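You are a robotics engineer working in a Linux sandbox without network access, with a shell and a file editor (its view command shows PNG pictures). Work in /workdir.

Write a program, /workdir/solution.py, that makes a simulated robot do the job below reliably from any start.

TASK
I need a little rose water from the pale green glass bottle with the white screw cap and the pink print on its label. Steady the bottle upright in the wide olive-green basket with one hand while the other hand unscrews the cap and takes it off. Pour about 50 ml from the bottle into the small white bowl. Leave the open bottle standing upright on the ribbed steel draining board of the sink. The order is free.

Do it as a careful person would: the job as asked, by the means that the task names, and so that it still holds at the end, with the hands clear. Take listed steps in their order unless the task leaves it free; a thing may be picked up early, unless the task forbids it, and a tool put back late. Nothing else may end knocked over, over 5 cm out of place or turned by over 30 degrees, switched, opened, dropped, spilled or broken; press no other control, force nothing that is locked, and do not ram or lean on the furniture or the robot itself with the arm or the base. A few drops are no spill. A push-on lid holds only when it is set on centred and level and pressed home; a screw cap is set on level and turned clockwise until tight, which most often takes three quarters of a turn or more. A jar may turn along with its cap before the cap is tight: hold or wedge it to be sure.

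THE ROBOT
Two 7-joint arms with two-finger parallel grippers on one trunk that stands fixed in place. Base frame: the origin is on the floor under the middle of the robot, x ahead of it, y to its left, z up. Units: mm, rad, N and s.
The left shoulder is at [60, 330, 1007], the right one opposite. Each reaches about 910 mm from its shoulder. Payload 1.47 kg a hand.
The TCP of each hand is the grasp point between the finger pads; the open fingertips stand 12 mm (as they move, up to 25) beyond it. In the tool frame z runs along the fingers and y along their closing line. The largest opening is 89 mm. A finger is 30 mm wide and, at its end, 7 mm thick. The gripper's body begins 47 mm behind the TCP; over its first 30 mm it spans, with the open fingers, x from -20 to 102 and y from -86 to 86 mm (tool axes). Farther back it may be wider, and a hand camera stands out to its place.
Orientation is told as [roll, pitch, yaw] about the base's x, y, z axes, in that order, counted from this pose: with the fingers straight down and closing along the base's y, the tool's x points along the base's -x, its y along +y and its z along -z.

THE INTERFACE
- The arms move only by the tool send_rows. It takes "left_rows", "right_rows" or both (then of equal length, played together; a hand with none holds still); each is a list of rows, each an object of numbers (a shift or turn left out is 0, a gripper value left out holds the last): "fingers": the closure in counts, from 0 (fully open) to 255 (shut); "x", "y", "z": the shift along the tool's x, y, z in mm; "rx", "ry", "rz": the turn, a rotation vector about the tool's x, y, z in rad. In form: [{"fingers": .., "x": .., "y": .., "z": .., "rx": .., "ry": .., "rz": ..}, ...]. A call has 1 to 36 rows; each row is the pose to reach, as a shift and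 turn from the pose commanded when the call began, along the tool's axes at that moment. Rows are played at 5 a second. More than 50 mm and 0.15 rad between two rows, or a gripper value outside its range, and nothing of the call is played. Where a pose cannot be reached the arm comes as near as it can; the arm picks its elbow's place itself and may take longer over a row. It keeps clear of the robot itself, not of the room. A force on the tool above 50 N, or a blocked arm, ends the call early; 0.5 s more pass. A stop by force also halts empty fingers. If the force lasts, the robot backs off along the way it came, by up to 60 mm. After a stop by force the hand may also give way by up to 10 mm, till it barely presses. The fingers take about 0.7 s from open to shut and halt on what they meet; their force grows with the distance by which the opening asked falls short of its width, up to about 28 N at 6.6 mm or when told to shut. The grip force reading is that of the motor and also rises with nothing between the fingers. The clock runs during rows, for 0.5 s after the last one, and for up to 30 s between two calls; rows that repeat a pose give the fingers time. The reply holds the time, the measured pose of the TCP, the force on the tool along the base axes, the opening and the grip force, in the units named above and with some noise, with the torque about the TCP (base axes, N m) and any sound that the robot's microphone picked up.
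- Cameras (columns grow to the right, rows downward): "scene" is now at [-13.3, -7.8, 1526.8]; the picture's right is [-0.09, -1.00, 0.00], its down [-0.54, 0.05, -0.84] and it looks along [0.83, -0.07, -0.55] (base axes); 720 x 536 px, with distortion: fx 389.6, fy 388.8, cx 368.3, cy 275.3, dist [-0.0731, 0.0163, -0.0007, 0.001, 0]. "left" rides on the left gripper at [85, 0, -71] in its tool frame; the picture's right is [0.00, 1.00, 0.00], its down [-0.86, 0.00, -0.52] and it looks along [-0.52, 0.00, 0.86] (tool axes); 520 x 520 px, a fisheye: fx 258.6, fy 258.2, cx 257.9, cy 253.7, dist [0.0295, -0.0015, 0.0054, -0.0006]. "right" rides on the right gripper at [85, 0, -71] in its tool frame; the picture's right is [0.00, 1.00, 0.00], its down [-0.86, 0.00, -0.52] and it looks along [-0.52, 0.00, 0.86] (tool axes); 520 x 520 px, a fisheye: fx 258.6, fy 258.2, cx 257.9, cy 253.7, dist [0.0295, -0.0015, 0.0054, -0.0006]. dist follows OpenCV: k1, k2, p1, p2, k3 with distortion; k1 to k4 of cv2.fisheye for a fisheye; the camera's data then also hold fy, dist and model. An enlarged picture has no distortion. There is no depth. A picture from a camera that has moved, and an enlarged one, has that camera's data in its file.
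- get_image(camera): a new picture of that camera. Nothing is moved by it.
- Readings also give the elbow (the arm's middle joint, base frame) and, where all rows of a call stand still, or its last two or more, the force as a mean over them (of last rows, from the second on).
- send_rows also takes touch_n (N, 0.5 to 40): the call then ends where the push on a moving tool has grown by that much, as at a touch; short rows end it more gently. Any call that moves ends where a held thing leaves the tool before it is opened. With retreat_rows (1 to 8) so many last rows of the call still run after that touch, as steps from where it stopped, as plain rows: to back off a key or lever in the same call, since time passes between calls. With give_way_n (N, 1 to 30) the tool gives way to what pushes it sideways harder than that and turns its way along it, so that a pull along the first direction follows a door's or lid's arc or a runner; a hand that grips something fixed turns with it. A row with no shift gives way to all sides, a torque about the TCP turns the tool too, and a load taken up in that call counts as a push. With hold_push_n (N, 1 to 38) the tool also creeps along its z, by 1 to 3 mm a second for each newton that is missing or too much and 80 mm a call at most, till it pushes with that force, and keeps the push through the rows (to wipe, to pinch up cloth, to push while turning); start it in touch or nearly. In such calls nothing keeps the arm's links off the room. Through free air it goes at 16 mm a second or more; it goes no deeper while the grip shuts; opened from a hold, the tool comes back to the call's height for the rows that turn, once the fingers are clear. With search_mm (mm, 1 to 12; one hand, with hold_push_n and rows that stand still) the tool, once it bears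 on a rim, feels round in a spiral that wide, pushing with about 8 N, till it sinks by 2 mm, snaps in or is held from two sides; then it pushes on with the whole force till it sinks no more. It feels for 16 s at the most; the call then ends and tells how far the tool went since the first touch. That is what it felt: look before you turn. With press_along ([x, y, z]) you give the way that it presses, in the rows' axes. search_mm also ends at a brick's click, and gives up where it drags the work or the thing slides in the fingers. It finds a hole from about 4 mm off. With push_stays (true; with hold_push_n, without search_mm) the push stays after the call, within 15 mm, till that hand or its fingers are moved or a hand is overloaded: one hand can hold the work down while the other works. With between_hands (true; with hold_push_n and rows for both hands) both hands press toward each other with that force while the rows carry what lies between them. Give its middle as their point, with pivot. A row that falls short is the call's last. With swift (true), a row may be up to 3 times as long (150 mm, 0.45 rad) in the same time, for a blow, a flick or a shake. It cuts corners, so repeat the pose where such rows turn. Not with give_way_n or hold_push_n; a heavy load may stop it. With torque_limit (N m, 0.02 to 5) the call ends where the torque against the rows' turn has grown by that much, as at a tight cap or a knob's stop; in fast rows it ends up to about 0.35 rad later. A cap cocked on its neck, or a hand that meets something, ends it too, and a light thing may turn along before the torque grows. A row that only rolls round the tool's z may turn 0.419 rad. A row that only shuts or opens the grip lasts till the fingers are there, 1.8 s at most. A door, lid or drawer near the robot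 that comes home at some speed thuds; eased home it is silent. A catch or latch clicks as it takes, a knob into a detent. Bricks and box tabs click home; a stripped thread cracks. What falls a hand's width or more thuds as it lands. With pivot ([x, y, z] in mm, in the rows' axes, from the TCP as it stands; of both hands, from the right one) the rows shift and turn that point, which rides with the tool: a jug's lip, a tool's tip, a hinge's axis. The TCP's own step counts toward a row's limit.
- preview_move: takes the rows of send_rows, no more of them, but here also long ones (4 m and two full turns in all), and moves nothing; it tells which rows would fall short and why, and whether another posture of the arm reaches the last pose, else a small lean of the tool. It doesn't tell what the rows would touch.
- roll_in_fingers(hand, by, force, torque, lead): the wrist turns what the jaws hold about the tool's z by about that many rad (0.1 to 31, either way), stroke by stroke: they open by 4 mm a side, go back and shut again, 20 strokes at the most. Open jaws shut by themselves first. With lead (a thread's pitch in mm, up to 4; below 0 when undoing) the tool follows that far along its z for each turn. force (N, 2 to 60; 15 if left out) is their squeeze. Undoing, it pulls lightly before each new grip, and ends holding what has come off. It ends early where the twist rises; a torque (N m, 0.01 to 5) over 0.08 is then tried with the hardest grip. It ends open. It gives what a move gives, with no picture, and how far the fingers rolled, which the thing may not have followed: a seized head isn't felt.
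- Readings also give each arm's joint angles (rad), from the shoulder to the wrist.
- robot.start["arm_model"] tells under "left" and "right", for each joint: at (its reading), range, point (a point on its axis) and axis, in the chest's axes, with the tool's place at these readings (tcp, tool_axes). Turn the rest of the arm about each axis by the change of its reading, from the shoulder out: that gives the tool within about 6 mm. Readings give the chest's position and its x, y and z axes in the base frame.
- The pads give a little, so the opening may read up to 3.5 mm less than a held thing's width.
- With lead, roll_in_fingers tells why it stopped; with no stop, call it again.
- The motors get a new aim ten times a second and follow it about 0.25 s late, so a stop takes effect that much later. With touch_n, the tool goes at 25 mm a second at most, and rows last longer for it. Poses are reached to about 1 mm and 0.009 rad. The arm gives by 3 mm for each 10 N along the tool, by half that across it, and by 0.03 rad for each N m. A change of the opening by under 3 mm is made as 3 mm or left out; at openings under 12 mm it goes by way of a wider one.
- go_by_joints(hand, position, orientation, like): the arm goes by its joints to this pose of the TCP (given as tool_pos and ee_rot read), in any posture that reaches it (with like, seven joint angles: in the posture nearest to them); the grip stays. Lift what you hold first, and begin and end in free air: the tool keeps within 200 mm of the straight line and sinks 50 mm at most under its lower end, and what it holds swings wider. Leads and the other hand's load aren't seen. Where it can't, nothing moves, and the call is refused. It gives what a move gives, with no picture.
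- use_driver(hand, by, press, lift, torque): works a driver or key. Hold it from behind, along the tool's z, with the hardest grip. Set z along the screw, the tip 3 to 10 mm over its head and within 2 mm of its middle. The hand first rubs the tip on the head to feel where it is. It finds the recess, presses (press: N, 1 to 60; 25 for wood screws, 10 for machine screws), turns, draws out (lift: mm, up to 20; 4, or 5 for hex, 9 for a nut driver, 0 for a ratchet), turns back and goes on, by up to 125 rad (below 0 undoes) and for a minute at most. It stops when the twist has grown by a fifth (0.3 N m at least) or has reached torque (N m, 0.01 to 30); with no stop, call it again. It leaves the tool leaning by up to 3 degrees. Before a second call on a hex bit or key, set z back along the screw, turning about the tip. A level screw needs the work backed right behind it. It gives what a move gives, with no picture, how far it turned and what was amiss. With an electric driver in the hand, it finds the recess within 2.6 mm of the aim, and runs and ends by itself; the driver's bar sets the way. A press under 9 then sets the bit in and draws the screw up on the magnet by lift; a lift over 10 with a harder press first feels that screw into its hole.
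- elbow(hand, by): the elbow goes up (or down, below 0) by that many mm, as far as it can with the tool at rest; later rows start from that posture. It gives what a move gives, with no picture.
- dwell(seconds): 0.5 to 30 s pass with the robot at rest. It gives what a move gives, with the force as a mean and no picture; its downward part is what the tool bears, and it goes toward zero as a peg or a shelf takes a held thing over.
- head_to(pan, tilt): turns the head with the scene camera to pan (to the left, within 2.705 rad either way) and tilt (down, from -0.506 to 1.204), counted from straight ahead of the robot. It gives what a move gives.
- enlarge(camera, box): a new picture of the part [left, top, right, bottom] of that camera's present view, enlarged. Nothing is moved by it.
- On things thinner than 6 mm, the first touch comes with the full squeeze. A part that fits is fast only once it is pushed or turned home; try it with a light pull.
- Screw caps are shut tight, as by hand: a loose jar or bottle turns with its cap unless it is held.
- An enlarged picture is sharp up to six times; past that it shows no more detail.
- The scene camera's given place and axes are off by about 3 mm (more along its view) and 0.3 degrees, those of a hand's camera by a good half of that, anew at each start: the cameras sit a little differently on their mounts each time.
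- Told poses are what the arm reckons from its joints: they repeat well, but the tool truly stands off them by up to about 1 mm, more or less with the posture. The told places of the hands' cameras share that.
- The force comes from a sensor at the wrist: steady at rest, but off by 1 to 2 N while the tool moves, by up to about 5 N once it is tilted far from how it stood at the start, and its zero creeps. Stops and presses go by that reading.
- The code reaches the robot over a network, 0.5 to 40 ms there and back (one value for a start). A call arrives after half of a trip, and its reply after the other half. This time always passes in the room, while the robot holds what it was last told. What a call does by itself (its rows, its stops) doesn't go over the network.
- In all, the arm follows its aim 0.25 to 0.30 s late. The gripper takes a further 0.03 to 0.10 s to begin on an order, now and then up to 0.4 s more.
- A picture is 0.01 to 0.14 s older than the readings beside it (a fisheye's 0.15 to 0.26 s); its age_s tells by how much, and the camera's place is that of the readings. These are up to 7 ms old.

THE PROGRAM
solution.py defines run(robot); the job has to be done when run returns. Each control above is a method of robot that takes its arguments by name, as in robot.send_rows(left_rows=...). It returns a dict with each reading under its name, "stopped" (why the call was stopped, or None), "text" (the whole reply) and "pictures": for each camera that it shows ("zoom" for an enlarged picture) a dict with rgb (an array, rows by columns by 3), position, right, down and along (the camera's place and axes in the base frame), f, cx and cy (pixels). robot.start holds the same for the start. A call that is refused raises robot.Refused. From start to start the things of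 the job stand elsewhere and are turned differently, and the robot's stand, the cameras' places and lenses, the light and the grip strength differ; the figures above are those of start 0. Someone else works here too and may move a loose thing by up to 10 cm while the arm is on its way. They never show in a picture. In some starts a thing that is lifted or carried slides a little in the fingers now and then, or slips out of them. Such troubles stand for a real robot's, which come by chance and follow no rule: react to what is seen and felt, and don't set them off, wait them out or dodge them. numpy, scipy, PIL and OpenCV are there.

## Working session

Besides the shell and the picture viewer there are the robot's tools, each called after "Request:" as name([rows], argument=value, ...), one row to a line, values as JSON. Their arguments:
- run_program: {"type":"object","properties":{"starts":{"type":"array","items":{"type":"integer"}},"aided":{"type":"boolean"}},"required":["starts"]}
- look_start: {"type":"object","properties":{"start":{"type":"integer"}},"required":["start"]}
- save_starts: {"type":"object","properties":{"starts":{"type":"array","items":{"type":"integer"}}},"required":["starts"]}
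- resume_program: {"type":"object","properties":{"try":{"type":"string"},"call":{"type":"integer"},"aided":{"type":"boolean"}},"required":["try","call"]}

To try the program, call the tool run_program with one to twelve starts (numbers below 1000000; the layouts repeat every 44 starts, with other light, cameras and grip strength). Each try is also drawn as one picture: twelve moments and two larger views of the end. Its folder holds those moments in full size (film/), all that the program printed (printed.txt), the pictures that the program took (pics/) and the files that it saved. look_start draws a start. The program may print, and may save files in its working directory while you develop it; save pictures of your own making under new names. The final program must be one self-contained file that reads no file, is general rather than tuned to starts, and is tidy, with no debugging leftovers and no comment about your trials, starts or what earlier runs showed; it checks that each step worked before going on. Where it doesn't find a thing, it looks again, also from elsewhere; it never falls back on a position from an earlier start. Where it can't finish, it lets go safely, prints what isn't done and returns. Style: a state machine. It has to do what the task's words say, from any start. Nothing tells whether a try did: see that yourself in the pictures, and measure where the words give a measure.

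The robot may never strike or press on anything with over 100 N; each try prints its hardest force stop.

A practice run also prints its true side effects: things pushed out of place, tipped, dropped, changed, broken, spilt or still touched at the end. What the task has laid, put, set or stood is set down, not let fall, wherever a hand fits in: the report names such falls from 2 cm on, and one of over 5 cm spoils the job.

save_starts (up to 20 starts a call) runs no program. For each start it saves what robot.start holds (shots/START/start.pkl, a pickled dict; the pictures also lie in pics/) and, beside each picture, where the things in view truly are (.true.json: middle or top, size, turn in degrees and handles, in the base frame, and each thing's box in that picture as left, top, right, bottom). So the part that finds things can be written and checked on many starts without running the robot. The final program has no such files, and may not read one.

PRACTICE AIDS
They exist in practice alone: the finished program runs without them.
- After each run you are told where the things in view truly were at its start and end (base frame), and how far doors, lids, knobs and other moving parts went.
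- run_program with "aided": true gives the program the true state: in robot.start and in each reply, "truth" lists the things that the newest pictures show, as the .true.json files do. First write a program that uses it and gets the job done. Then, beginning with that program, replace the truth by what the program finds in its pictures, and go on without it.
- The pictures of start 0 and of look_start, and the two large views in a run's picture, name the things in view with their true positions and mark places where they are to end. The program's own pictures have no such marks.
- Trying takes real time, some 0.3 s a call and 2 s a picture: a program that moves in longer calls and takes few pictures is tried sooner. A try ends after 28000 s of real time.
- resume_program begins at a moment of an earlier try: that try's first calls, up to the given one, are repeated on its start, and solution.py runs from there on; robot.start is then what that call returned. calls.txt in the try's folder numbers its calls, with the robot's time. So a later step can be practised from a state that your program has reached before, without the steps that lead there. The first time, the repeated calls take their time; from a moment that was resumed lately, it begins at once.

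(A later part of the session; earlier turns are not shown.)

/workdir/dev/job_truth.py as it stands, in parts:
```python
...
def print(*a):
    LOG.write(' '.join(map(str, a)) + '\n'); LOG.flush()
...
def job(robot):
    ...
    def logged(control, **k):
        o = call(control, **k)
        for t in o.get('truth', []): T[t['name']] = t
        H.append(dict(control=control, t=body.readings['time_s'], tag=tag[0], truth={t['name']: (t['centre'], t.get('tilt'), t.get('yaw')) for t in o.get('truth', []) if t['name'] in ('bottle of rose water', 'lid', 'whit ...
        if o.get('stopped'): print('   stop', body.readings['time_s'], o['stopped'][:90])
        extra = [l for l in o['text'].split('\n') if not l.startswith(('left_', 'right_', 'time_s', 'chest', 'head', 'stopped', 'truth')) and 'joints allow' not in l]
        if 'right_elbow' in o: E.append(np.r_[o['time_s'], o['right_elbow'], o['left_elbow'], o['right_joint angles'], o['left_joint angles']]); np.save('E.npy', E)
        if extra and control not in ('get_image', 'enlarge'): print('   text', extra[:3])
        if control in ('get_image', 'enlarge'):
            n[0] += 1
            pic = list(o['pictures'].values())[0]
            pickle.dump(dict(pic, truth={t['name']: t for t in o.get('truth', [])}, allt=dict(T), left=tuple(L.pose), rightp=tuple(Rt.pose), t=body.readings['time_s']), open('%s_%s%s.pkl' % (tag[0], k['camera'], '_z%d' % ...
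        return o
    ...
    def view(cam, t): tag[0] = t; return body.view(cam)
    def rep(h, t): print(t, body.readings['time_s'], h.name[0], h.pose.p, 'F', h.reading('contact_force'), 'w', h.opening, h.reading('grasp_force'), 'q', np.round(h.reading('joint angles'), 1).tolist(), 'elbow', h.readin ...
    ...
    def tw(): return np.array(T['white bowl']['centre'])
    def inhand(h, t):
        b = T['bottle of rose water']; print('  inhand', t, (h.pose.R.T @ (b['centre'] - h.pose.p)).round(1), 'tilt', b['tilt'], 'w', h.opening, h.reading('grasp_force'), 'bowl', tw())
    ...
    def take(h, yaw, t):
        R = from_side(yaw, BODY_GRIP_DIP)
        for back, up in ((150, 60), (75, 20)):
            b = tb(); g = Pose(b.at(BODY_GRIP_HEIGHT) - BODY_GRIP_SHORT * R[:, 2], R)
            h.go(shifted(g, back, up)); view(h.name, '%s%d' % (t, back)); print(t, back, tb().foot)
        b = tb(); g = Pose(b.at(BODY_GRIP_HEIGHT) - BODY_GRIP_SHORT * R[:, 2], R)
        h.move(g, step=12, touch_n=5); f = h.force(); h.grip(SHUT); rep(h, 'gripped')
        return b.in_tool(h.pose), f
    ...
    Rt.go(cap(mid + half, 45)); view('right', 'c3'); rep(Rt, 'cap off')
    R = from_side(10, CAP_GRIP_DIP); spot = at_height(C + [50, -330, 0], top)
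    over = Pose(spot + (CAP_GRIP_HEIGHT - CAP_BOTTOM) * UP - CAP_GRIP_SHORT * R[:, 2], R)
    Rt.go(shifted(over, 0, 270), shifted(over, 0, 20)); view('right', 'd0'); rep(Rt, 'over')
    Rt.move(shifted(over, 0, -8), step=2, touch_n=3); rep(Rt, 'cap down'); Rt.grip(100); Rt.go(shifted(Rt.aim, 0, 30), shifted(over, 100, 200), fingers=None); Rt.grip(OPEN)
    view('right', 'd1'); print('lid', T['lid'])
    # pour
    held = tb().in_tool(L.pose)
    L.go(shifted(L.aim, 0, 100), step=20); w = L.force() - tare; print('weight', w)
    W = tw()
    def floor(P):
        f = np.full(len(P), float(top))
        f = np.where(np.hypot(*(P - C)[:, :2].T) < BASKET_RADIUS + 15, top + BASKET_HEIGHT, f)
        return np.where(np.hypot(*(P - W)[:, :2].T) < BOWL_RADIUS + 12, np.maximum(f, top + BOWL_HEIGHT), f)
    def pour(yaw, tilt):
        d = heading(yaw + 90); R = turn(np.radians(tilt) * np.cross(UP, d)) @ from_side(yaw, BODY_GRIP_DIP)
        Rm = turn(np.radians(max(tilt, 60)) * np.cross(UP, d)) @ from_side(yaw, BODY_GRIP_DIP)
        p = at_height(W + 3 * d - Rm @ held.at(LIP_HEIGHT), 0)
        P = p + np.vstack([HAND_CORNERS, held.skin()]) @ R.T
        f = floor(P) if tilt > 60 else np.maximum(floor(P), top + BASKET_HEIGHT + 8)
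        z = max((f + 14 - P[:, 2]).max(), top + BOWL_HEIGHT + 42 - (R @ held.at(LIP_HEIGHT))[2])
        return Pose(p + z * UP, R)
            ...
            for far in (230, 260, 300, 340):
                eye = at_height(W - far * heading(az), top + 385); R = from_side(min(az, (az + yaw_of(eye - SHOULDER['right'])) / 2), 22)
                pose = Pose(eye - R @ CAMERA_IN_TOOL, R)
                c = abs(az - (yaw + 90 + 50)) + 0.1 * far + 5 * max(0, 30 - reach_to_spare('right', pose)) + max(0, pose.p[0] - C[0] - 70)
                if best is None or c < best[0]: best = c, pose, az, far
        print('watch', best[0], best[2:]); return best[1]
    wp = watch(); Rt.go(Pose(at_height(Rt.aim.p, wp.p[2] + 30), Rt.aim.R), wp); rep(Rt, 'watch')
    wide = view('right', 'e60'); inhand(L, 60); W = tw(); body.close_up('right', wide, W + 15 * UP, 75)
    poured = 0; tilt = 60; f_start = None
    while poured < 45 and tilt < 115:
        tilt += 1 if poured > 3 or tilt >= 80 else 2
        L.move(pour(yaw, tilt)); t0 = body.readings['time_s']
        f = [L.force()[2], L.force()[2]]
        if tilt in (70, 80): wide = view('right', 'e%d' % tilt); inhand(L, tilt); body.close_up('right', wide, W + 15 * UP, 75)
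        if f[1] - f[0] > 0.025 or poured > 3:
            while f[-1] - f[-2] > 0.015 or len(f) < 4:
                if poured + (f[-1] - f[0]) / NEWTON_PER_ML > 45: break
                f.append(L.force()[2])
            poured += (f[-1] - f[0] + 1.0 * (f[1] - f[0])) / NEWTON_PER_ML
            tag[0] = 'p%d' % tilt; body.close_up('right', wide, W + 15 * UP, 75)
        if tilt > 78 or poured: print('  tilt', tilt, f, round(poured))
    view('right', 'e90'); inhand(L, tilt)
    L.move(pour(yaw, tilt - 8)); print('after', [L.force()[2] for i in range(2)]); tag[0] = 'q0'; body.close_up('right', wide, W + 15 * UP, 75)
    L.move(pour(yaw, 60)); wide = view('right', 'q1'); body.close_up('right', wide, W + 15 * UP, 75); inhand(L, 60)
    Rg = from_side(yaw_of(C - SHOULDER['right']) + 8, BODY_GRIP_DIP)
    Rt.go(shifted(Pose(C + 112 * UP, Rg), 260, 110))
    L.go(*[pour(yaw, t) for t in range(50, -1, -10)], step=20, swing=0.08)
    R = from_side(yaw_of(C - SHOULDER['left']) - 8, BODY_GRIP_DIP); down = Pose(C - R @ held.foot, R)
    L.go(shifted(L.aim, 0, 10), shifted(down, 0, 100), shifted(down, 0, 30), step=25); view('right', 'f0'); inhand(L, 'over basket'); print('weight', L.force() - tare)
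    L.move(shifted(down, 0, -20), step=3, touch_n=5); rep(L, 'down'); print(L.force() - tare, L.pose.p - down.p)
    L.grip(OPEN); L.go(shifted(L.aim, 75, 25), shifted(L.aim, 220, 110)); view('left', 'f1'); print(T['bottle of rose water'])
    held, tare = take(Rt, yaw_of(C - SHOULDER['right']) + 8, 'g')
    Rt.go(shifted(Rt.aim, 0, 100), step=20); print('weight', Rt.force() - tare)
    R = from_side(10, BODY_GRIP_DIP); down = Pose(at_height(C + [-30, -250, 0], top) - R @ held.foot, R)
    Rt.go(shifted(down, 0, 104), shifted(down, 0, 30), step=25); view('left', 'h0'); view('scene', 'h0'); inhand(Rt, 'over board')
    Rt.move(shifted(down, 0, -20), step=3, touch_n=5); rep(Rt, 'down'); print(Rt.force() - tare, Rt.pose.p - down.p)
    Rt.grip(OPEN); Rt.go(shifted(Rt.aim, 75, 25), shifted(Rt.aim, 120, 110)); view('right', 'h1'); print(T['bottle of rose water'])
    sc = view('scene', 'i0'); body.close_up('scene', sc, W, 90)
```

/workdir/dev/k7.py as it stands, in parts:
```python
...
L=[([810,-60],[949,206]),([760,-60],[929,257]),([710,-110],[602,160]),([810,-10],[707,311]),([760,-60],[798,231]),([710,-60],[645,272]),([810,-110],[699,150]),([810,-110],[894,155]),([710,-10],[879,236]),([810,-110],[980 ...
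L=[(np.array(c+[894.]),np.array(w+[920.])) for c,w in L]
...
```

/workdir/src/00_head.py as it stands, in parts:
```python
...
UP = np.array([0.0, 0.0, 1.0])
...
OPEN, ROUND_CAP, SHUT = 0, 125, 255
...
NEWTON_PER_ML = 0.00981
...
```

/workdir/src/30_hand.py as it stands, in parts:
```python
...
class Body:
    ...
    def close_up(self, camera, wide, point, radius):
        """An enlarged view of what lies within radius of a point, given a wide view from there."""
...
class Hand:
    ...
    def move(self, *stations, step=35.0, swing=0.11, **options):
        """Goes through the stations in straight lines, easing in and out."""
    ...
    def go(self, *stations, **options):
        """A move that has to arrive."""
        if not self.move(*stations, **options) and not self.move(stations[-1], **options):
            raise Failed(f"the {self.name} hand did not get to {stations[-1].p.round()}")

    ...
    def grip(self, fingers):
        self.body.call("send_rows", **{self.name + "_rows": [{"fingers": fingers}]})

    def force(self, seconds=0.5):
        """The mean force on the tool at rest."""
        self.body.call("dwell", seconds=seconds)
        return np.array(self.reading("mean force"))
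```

```bash
cd /workdir; cut -c1-220 runs/018_start19/log.txt | sed 's/np.float64//g'
```

```text
ready 4.2 l [ 599.7  420.7 1130. ] F [0.6, 0.5, 0.5] w 88.7 0.0 q [-2.1, 0.7, 2.0, 2.5, 0.1, -0.3, -0.8] elbow [19.9, 507.1, 1242.9]
ready 8.1 r [ 569.9 -349.8 1149.7] F [0.1, -0.5, -0.3] w 88.7 0.0 q [1.8, 1.1, -2.2, 2.4, 1.8, 0.9, -1.2] elbow [47.0, -83.2, 1173.1]
b 150 [ 710. -110.  894.]
b 75 [ 710. -110.  894.]
gripped 21.4 l [ 709.4 -106.4 1007.9] F [1.4, 3.4, 2.3] w 66.5 28.0 q [-0.0, 0.9, 0.9, 1.7, 0.2, -0.5, -0.9] elbow [314.2, 293.9, 1158.0]
half 35 18.40845979128496
cap [708.0, -115.0, 1138.0]
   stop 36.0 stopped in row 4 (right hand): the force on the tool changed by as much as was asked; the 
stroke 0 [-0.2, -0.8, 0.2] [-2.3, 1.0, 0.0] 31.3 False [1.2, 0.8, -1.6, 1.6, 1.8, 1.4, -1.5]
   stop 46.2 stopped in row 4 (right hand): the force on the tool changed by as much as was asked; the 
stroke 1 [-0.5, -1.1, 0.1] [-0.9, -0.3, 2.3] 31.3 False [1.2, 0.7, -1.6, 1.6, 1.8, 1.3, -1.5]
   stop 55.9 stopped in row 4 (right hand): the force on the tool changed by as much as was asked; the 
stroke 2 [0.1, 0.3, 0.5] [-1.5, 2.1, 2.0] 31.3 False [1.2, 0.7, -1.5, 1.6, 1.7, 1.3, -1.5]
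stroke 3 [0.3, 2.2, 0.8] [-0.2, 3.0, 2.6] 31.3 True [1.2, 0.6, -1.5, 1.6, 1.7, 1.3, -1.5]
cap off 66.7 r [ 704.1 -121.3 1197.9] F [-0.3, 0.0, -0.2] w 31.3 27.8 q [1.2, 0.6, -1.5, 1.5, 1.6, 1.3, -1.4] elbow [172.9, -185.9, 1242.1]
over 71.2 r [ 752.3 -445.9  938.8] F [-0.3, 0.1, 0.1] w 31.3 27.6 q [0.8, 0.9, -1.3, 1.9, 2.2, 0.9, -1.7] elbow [271.0, -194.1, 1167.0]
   stop 74.7 stopped in row 15 (right hand): the force on the tool changed by as much as was asked; the
cap down 74.7 r [ 752.4 -445.8  915. ] F [0.5, 0.1, 0.8] w 31.3 27.9 q [0.8, 1.0, -1.2, 1.9, 2.3, 0.9, -1.8] elbow [277.0, -194.1, 1159.1]
lid {'name': 'lid', 'centre': [758.0, -446.0, 898.0], 'size': [32.0, 32.0, 16.0], 'yaw': 142.0, 'tilt': 0, 'foot_top_z': [890.0, 906.0]}
weight [ 0.15 -0.14 -9.49]
pour yaw -49 997.3957429718691 [(364.0), (360.0), (377.0), (378.0)]
beside 86.0 l [ 520.7   89.9 1112.7] F [0.3, 0.6, -8.7] w 65.3 25.3 q [-1.5, 0.8, 2.0, 2.6, 0.0, -0.3, -0.7] elbow [116.0, 513.0, 1235.0]
tilt60 89.8 l [ 519.8   90.9 1077.4] F [0.4, 0.8, -8.7] w 65.3 25.2 q [-1.3, 1.2, 1.9, 2.6, 0.3, -0.2, -0.4] elbow [171.0, 579.0, 1125.1]
watch 24.0 (90, 230)
watch 93.5 r [ 622.2  -41.  1169.9] F [-0.1, -0.3, 0.1] w 88.7 0.0 q [1.7, 0.7, -1.8, 1.9, 1.9, 1.2, -1.6] elbow [87.8, -152.1, 1244.0]
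  inhand 60 [5.  4.1 3.8] tilt 60 w 65.3 25.8 bowl [602. 160. 920.]
  inhand 70 [4.8 3.2 3.2] tilt 70 w 65.3 25.7 bowl [602. 160. 920.]
  inhand 80 [5.2 2.8 3.5] tilt 80 w 65.3 25.2 bowl [602. 160. 920.]
  tilt 80 [(-9.14), (-9.14)] 0
  tilt 81 [(-8.85), (-8.84)] 0
  tilt 82 [(-9.01), (-9.02)] 0
  tilt 83 [(-9.01), (-9.03)] 0
  tilt 84 [(-8.82), (-8.81)] 0
  tilt 85 [(-8.94), (-8.93)] 0
  tilt 86 [(-8.86), (-8.86)] 0
  tilt 87 [(-8.77), (-8.74), (-8.74), (-8.75)] 5
  tilt 88 [(-8.92), (-8.91), (-8.88), (-8.89)] 9
  tilt 89 [(-8.76), (-8.75), (-8.77), (-8.78)] 8
  tilt 90 [(-8.92), (-8.89), (-8.87), (-8.87)] 16
  tilt 91 [(-8.7), (-8.64), (-8.6), (-8.56), (-8.52), (-8.5), (-8.49)] 44
  tilt 92 [(-8.49), (-8.45)] 52
  inhand 92 [5.2 2.8 3.3] tilt 92 w 65.3 25.1 bowl [602. 160. 920.]
after [(-8.09), (-8.09)]
  inhand 60 [4.3 3.4 3.5] tilt 60 w 65.3 25.1 bowl [602. 160. 920.]
  inhand over basket [9.  6.  2.6] tilt 1 w 65.3 25.0 bowl [602. 160. 920.]
weight [-0.06  0.04 -8.81]
   stop 191.4 stopped in row 13 (left hand): the force on the tool changed by as much as was asked; the 
down 191.4 l [ 708.6 -101.9 1009.8] F [0.3, 0.5, -3.1] w 65.3 25.7 q [-0.0, 0.9, 0.9, 1.7, 0.2, -0.5, -0.9] elbow [314.0, 299.0, 1159.0]
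[ 0.86 -0.17 -5.38] [-0.32744133  0.044       2.06052082]
{'name': 'bottle of rose water', 'centre': [710.0, -110.0, 1018.0], 'size': [68.0, 68.0, 248.0], 'yaw': -88.0, 'tilt': 0, 'foot_top_z': [894.0, 1142.0]}
g 150 [ 710. -110.  894.]
g 75 [ 710. -110.  894.]
gripped 206.2 r [ 708.1 -111.1 1007.1] F [0.0, 2.3, 0.1] w 67.2 28.0 q [1.5, 1.1, -1.5, 2.0, 2.6, 0.9, -1.7] elbow [125.9, -69.0, 1133.9]
weight [-0.13 -0.37 -9.35]
  inhand over board [11.7  1.3 -1.2] tilt 0 w 67.2 27.6 bowl [602. 160. 920.]
   stop 216.6 stopped in row 14 (right hand): the force on the tool changed by as much as was asked; the
down 216.6 r [ 678.3 -361.2 1003.2] F [-0.2, -0.2, -3.9] w 67.2 28.0 q [1.3, 0.9, -1.6, 2.3, 2.6, 1.0, -1.9] elbow [173.0, -116.2, 1180.0]
[-0.5  -0.52 -4.41] [ 0.88566658 -1.01000775  0.10840778]
{'name': 'bottle of rose water', 'centre': [680.0, -362.0, 1014.0], 'size': [68.0, 68.0, 248.0], 'yaw': -106.0, 'tilt': 0, 'foot_top_z': [890.0, 1138.0]}
```

```bash
cd /workdir; for s in 19 25 1; do ls -l --time-style=full-iso -tr runs/018_start$s | awk '{print substr($7,1,8), $9}' | sed -n '2p;3p;10p;18p;26p;$p' | tr '\n' ' '; echo; done; ls -l --time-style=full-iso -d runs/01[4-8]* | awk '{print substr($7,1,8), $9}'; for s in 25 1; do grep -v "^stroke\|stop\|ready\|^b \|^g " runs/018_start$s/log.txt | cut -c1-170  | sed 's/np.float64//g' | awk '!/tilt [78][0-9] .*\] 0$/'; done
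```

```text
00:00:00 film.png 00:00:00 calls.txt 05:03:12 a0_left.pkl 05:12:21 c3_right.pkl 05:20:21 e80_right_z21.pkl 05:39:00 film 
00:00:00 film.png 00:00:00 calls.txt 05:03:07 a0_left.pkl 05:14:02 c3_right.pkl 05:21:36 e80_right.pkl 05:41:19 film 
00:00:00 film.png 00:00:00 calls.txt 05:03:03 a0_left.pkl 05:11:33 c3_right.pkl 05:19:53 p78_right_z21.pkl 05:39:13 film 
04:39:31 runs/014_start4
04:43:59 runs/015_start4
04:52:16 runs/016_start19
04:59:56 runs/017_start19
04:59:55 runs/017_start24
04:59:45 runs/017_start27
05:39:14 runs/018_start1
05:39:00 runs/018_start19
05:41:19 runs/018_start25
gripped 20.9 l [ 807.5   -8.7 1006.8] F [2.3, -1.6, 0.0] w 67.3 28.0 q [-0.1, 1.0, 0.8, 1.4, 0.2, -0.4, -0.9] elbow [328.1, 309.3, 1135.9]
half 29 23.106326858271572
cap [810.0, -10.0, 1138.0]
cap off 77.9 r [ 804.6  -16.8 1198.5] F [1.7, 0.7, 2.0] w 31.3 27.8 q [0.7, 0.9, -1.1, 0.7, 1.7, 1.2, -1.0] elbow [286.1, -216.0, 1163.0]
over 82.2 r [ 853.4 -340.9  933.3] F [1.1, -0.2, 1.0] w 31.3 28.0 q [0.7, 1.1, -1.1, 1.4, 2.2, 0.7, -1.4] elbow [300.1, -192.2, 1117.1]
cap down 85.4 r [ 853.5 -340.8  915.3] F [1.7, -0.2, 1.5] w 31.3 28.4 q [0.7, 1.1, -1.1, 1.4, 2.2, 0.7, -1.5] elbow [303.1, -190.1, 1107.0]
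lid {'name': 'lid', 'centre': [861.0, -339.0, 898.0], 'size': [32.0, 32.0, 16.0], 'yaw': 161.0, 'tilt': 0, 'foot_top_z': [890.0, 906.0]}
weight [-0.25 -0.42 -9.22]
pour yaw -49 993.5 [(277.0), (253.0), (271.0), (272.0)]
beside 97.5 l [ 621.1  235.2 1107.5] F [0.6, -1.4, -9.2] w 67.3 28.3 q [-1.5, 1.1, 1.8, 2.3, 0.0, 0.1, -1.1] elbow [119.0, 576.9, 1161.9]
tilt60 101.3 l [ 621.5  235.7 1075.4] F [0.4, -0.9, -9.7] w 67.3 27.9 q [-1.5, 1.2, 1.7, 2.2, 0.4, 0.3, -0.6] elbow [136.1, 592.0, 1125.9]
watch 24.0 (90, 230)
watch 105.2 r [ 724.7  110.2 1170.7] F [1.7, 0.6, 2.5] w 88.7 0.2 q [1.1, 0.8, -1.2, 1.1, 1.9, 1.0, -1.3] elbow [209.9, -145.8, 1187.1]
  inhand 60 [12.2 -0.1 -0.5] tilt 60 w 67.3 28.2 bowl [707. 311. 920.]
  tilt 66 [(-9.4), (-9.37), (-9.38), (-9.42)] 1
  tilt 68 [(-9.47), (-9.46)] 1
  inhand 70 [11.1 -0.2 -0.2] tilt 70 w 67.3 27.4 bowl [707. 311. 920.]
  tilt 70 [(-9.57), (-9.56)] 1
  tilt 72 [(-9.53), (-9.56)] 1
  tilt 74 [(-9.69), (-9.72)] 1
  tilt 76 [(-9.72), (-9.7)] 1
  tilt 78 [(-9.49), (-9.51)] 1
  inhand 80 [11.7  0.2 -0.5] tilt 80 w 67.3 27.8 bowl [707. 311. 920.]
  tilt 80 [(-9.7), (-9.7)] 1
  tilt 81 [(-9.69), (-9.72)] 1
  tilt 82 [(-9.53), (-9.53)] 1
  tilt 83 [(-9.75), (-9.74)] 1
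  tilt 84 [(-9.7), (-9.67), (-9.69), (-9.66), (-9.66)] 8
  tilt 85 [(-9.56), (-9.53), (-9.53), (-9.51), (-9.52)] 15
  tilt 86 [(-9.46), (-9.45), (-9.46), (-9.46)] 16
  tilt 87 [(-9.25), (-9.26), (-9.29), (-9.24), (-9.26)] 14
  tilt 88 [(-9.47), (-9.46), (-9.45), (-9.45)] 17
  tilt 89 [(-9.42), (-9.44), (-9.43), (-9.42)] 15
  tilt 90 [(-9.4), (-9.39), (-9.39), (-9.39)] 17
  tilt 91 [(-9.59), (-9.57), (-9.56), (-9.52), (-9.52)] 27
  tilt 92 [(-9.18), (-9.15), (-9.11), (-9.09), (-9.08)] 40
  tilt 93 [(-8.97), (-8.91)] 52
  inhand 93 [11.6  0.1  0.1] tilt 93 w 67.3 28.2 bowl [707. 311. 920.]
after [(-8.76), (-8.77)]
  inhand 60 [11.8 -0.2 -0.8] tilt 60 w 66.7 27.4 bowl [707. 311. 920.]
  inhand over basket [10.4 -0.7 -0.3] tilt 2 w 66.7 27.3 bowl [707. 311. 920.]
weight [-0.17  0.17 -8.5 ]
down 216.9 l [ 803.6   -8.1 1007.9] F [1.5, -1.4, -3.3] w 66.7 27.4 q [-0.1, 1.0, 0.9, 1.5, 0.3, -0.4, -0.9] elbow [327.1, 312.9, 1137.0]
[ 0.5  -0.14 -3.34] [-1.0153891  -1.55066152  1.13294408]
{'name': 'bottle of rose water', 'centre': [808.0, -11.0, 1018.0], 'size': [68.0, 68.0, 248.0], 'yaw': -87.0, 'tilt': 0, 'foot_top_z': [894.0, 1142.0]}
gripped 233.1 r [ 805.9  -11.8 1008.6] F [4.0, -1.2, 4.3] w 67.6 28.0 q [1.1, 1.0, -1.1, 1.4, 2.5, 0.6, -1.7] elbow [220.1, -113.9, 1133.9]
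weight [-0.17  0.02 -8.82]
  inhand over board [ 9.4 -0.4  0.5] tilt 0 w 67.3 28.5 bowl [707. 311. 920.]
down 244.0 r [ 778.5 -258.3 1005.1] F [1.4, -0.2, -2.1] w 67.3 27.3 q [1.1, 0.9, -1.3, 1.8, 2.6, 0.6, -1.9] elbow [209.1, -134.1, 1175.0]
[-0.33 -0.28 -4.66] [0.44047744 1.05762995 0.49619593]
{'name': 'bottle of rose water', 'centre': [781.0, -257.0, 1014.0], 'size': [68.0, 68.0, 248.0], 'yaw': -107.0, 'tilt': 0, 'foot_top_z': [890.0, 1138.0]}
gripped 22.1 l [ 807.7 -106.9 1007.3] F [-1.6, 0.7, -0.1] w 66.5 27.7 q [0.2, 1.1, 0.7, 1.1, 0.2, -0.3, -0.8] elbow [327.1, 239.0, 1102.0]
half 35 16.3275632403958
cap [811.0, -109.0, 1138.0]
cap off 64.6 r [ 805.7 -115.5 1198.3] F [0.0, 0.5, 0.2] w 31.3 28.0 q [0.7, 0.8, -1.2, 1.0, 1.7, 1.3, -1.2] elbow [273.9, -228.0, 1186.9]
over 69.1 r [ 854.6 -444.   936.5] F [-0.3, 0.3, 0.0] w 31.3 28.0 q [0.5, 1.1, -1.1, 1.4, 2.2, 0.8, -1.5] elbow [323.0, -242.0, 1114.9]
cap down 72.6 r [ 854.6 -443.8  915.6] F [-0.6, 0.7, 0.8] w 31.3 28.0 q [0.5, 1.2, -1.1, 1.4, 2.2, 0.8, -1.5] elbow [327.0, -241.1, 1105.2]
lid {'name': 'lid', 'centre': [863.0, -442.0, 898.0], 'size': [32.0, 32.0, 16.0], 'yaw': 149.0, 'tilt': 0, 'foot_top_z': [890.0, 906.0]}
weight [ 0.24 -0.04 -9.33]
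pour yaw -67 1002.5 [(66.0), (34.0), (49.0), (49.0)]
beside 84.8 l [ 790.6  111.6 1110.3] F [-0.1, 0.1, -9.4] w 66.5 27.6 q [-0.6, 1.0, 1.3, 1.3, 0.3, 0.6, -1.3] elbow [302.0, 435.9, 1144.0]
tilt60 88.6 l [ 790.1  112.  1079.5] F [0.0, -0.4, -9.4] w 66.5 27.3 q [-0.5, 1.1, 1.1, 1.0, 0.5, 1.0, -0.5] elbow [327.0, 413.9, 1106.8]
watch 29.0 (70, 260)
watch 92.1 r [ 831.4  -65.5 1168.8] F [-0.6, -0.2, 0.0] w 88.8 0.0 q [0.8, 0.9, -1.2, 1.0, 1.9, 1.0, -1.2] elbow [266.1, -188.9, 1169.0]
  inhand 60 [11.4 -0.8  0.9] tilt 60 w 66.5 27.9 bowl [894. 155. 920.]
  tilt 62 [(-9.39), (-9.36), (-9.34), (-9.35)] 7
  tilt 63 [(-9.3), (-9.34), (-9.34), (-9.35)] -2
  tilt 65 [(-9.32), (-9.33)] -2
  tilt 67 [(-9.44), (-9.49)] -2
  tilt 69 [(-9.34), (-9.37)] -2
  tilt 71 [(-9.33), (-9.35)] -2
  tilt 73 [(-9.3), (-9.29)] -2
  tilt 75 [(-9.48), (-9.48)] -2
  tilt 77 [(-9.51), (-9.43), (-9.43), (-9.39), (-9.38)] 19
  tilt 78 [(-9.23), (-9.24), (-9.25), (-9.25)] 16
  tilt 79 [(-9.19), (-9.17), (-9.15), (-9.16)] 21
  inhand 80 [11.5  0.2  1.2] tilt 81 w 66.5 27.3 bowl [894. 155. 920.]
  tilt 80 [(-9.32), (-9.35), (-9.34), (-9.33)] 17
  tilt 81 [(-9.32), (-9.33), (-9.35), (-9.35)] 13
  tilt 82 [(-9.31), (-9.31), (-9.3), (-9.3)] 14
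  tilt 83 [(-9.29), (-9.31), (-9.32), (-9.29), (-9.27), (-9.25), (-9.27)] 14
  tilt 84 [(-9.2), (-9.21), (-9.22), (-9.21)] 12
  tilt 85 [(-9.18), (-9.14), (-9.15), (-9.14)] 20
  tilt 86 [(-9.34), (-9.33), (-9.33), (-9.33)] 22
  tilt 87 [(-9.18), (-9.15), (-9.16), (-9.16)] 28
  tilt 88 [(-9.21), (-9.21), (-9.23), (-9.21), (-9.21)] 28
  tilt 89 [(-9.16), (-9.13), (-9.16), (-9.17)] 30
  tilt 90 [(-9.26), (-9.21), (-9.16), (-9.17)] 44
  tilt 91 [(-9.06), (-9.04)] 48
  inhand 91 [11.3 -0.1  1.3] tilt 91 w 66.5 27.5 bowl [894. 155. 920.]
after [(-8.91), (-8.91)]
  inhand 60 [11.8  0.1  1.1] tilt 61 w 66.5 27.1 bowl [894. 155. 920.]
  inhand over basket [12.1 -0.5  0.8] tilt 0 w 66.5 27.0 bowl [894. 155. 920.]
weight [ 0.47  0.02 -8.62]
down 215.2 l [ 804.9 -104.6 1007.3] F [1.1, -0.3, -4.7] w 66.5 28.5 q [0.2, 1.1, 0.7, 1.1, 0.2, -0.3, -0.8] elbow [323.9, 239.9, 1111.1]
[ 0.09  0.45 -5.54] [-0.1180681   1.97046025 -0.00251942]
{'name': 'bottle of rose water', 'centre': [808.0, -107.0, 1018.0], 'size': [68.0, 68.0, 248.0], 'yaw': -88.0, 'tilt': 0, 'foot_top_z': [894.0, 1142.0]}
gripped 230.6 r [ 806.4 -108.7 1006.1] F [-0.1, -2.0, -0.2] w 66.7 27.9 q [1.1, 1.0, -1.2, 1.6, 2.6, 0.6, -1.8] elbow [216.1, -118.0, 1146.1]
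weight [-0.22  0.15 -9.12]
  inhand over board [13.1 -1.3 -1. ] tilt 0 w 66.7 27.7 bowl [894. 155. 920.]
down 241.7 r [ 778.2 -361.6 1001.9] F [-1.1, -0.2, -4.6] w 66.7 27.8 q [0.9, 0.9, -1.3, 1.9, 2.6, 0.8, -1.9] elbow [239.0, -171.0, 1183.8]
[-0.58 -1.06 -4.61] [ 0.22463964  0.85152623 -0.19410296]
{'name': 'bottle of rose water', 'centre': [781.0, -360.0, 1014.0], 'size': [68.0, 68.0, 248.0], 'yaw': -102.0, 'tilt': 0, 'foot_top_z': [890.0, 1138.0]}
```

```bash
cd /workdir; python3 - <<'E'
s=open('dev/job_truth.py').read()
a=s.index("    poured = 0; tilt = 60"); b=s.index("    view('right', 'e90')")
s=s[:a]+'''    L.go(*[pour(yaw, t) for t in (65, 70, 75, 80, 84)], step=20, swing=0.05)
    wide = view('right', 'e84'); view('left', 'e84'); inhand(L, 84); W = tw(); body.close_up('right', wide, W + 15 * UP, 75)
    print('before', [L.force()[2] for i in range(2)])
    poured = 0; tilt = 90.5
    while poured < 40 and tilt < 100:
        tilt += 1.5
        L.move(pour(yaw, tilt)); f = []
        while True:
            tag[0] = 'p%d_%d' % (tilt * 10, len(f)); body.close_up('right', wide, W + 15 * UP, 75)
            f.append(float(L.force()[2]))
            if poured + (f[-1] - f[0]) / NEWTON_PER_ML > 40 or (len(f) > 3 and f[-1] - f[-4] < 0.04): break
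        poured += max(0, (f[-1] - f[0] + 0.5 * (f[2] - f[0] if len(f) > 2 else 0)) / NEWTON_PER_ML)
        print('  tilt', tilt, f, round(poured))
    tag[0] = 'p999_0'; body.close_up('right', wide, W + 15 * UP, 75)
'''+s[b:]
s=s.replace("h.move(g, step=12, touch_n=5); f = h.force(); h.grip(SHUT); rep(h, 'gripped')","h.move(g, step=12, touch_n=5); view(h.name, t + '0'); f = h.force(); h.grip(SHUT); rep(h, 'gripped'); view(h.name, t + 'grip')")
s=s.replace("print('weight', w)","print('weight', w); view('left', 'd2'); view('right', 'd2')")
s=s.replace("view('right', 'f0');","view('right', 'f0'); view('left', 'f0');")
s=s.replace("view('left', 'h0'); view('scene', 'h0');","view('right', 'h0'); view('scene', 'h0');")
s=s.replace("        pickle.dump(dict(pic, truth","        pickle.dump(dict(pic, ncall=len(H), truth")
s=s.replace("r={k: v for k, v in o.items() if k.startswith(('left_', 'right_'))}","r={k: v for k, v in o.items() if k not in ('pictures', 'truth', 'text')}")
open('dev/job_truth.py','w').write(s)
E
cat src/00_head.py src/10_view.py src/30_hand.py dev/job_truth.py > solution.py; python3 -m py_compile solution.py
```

```text
(no output)
```

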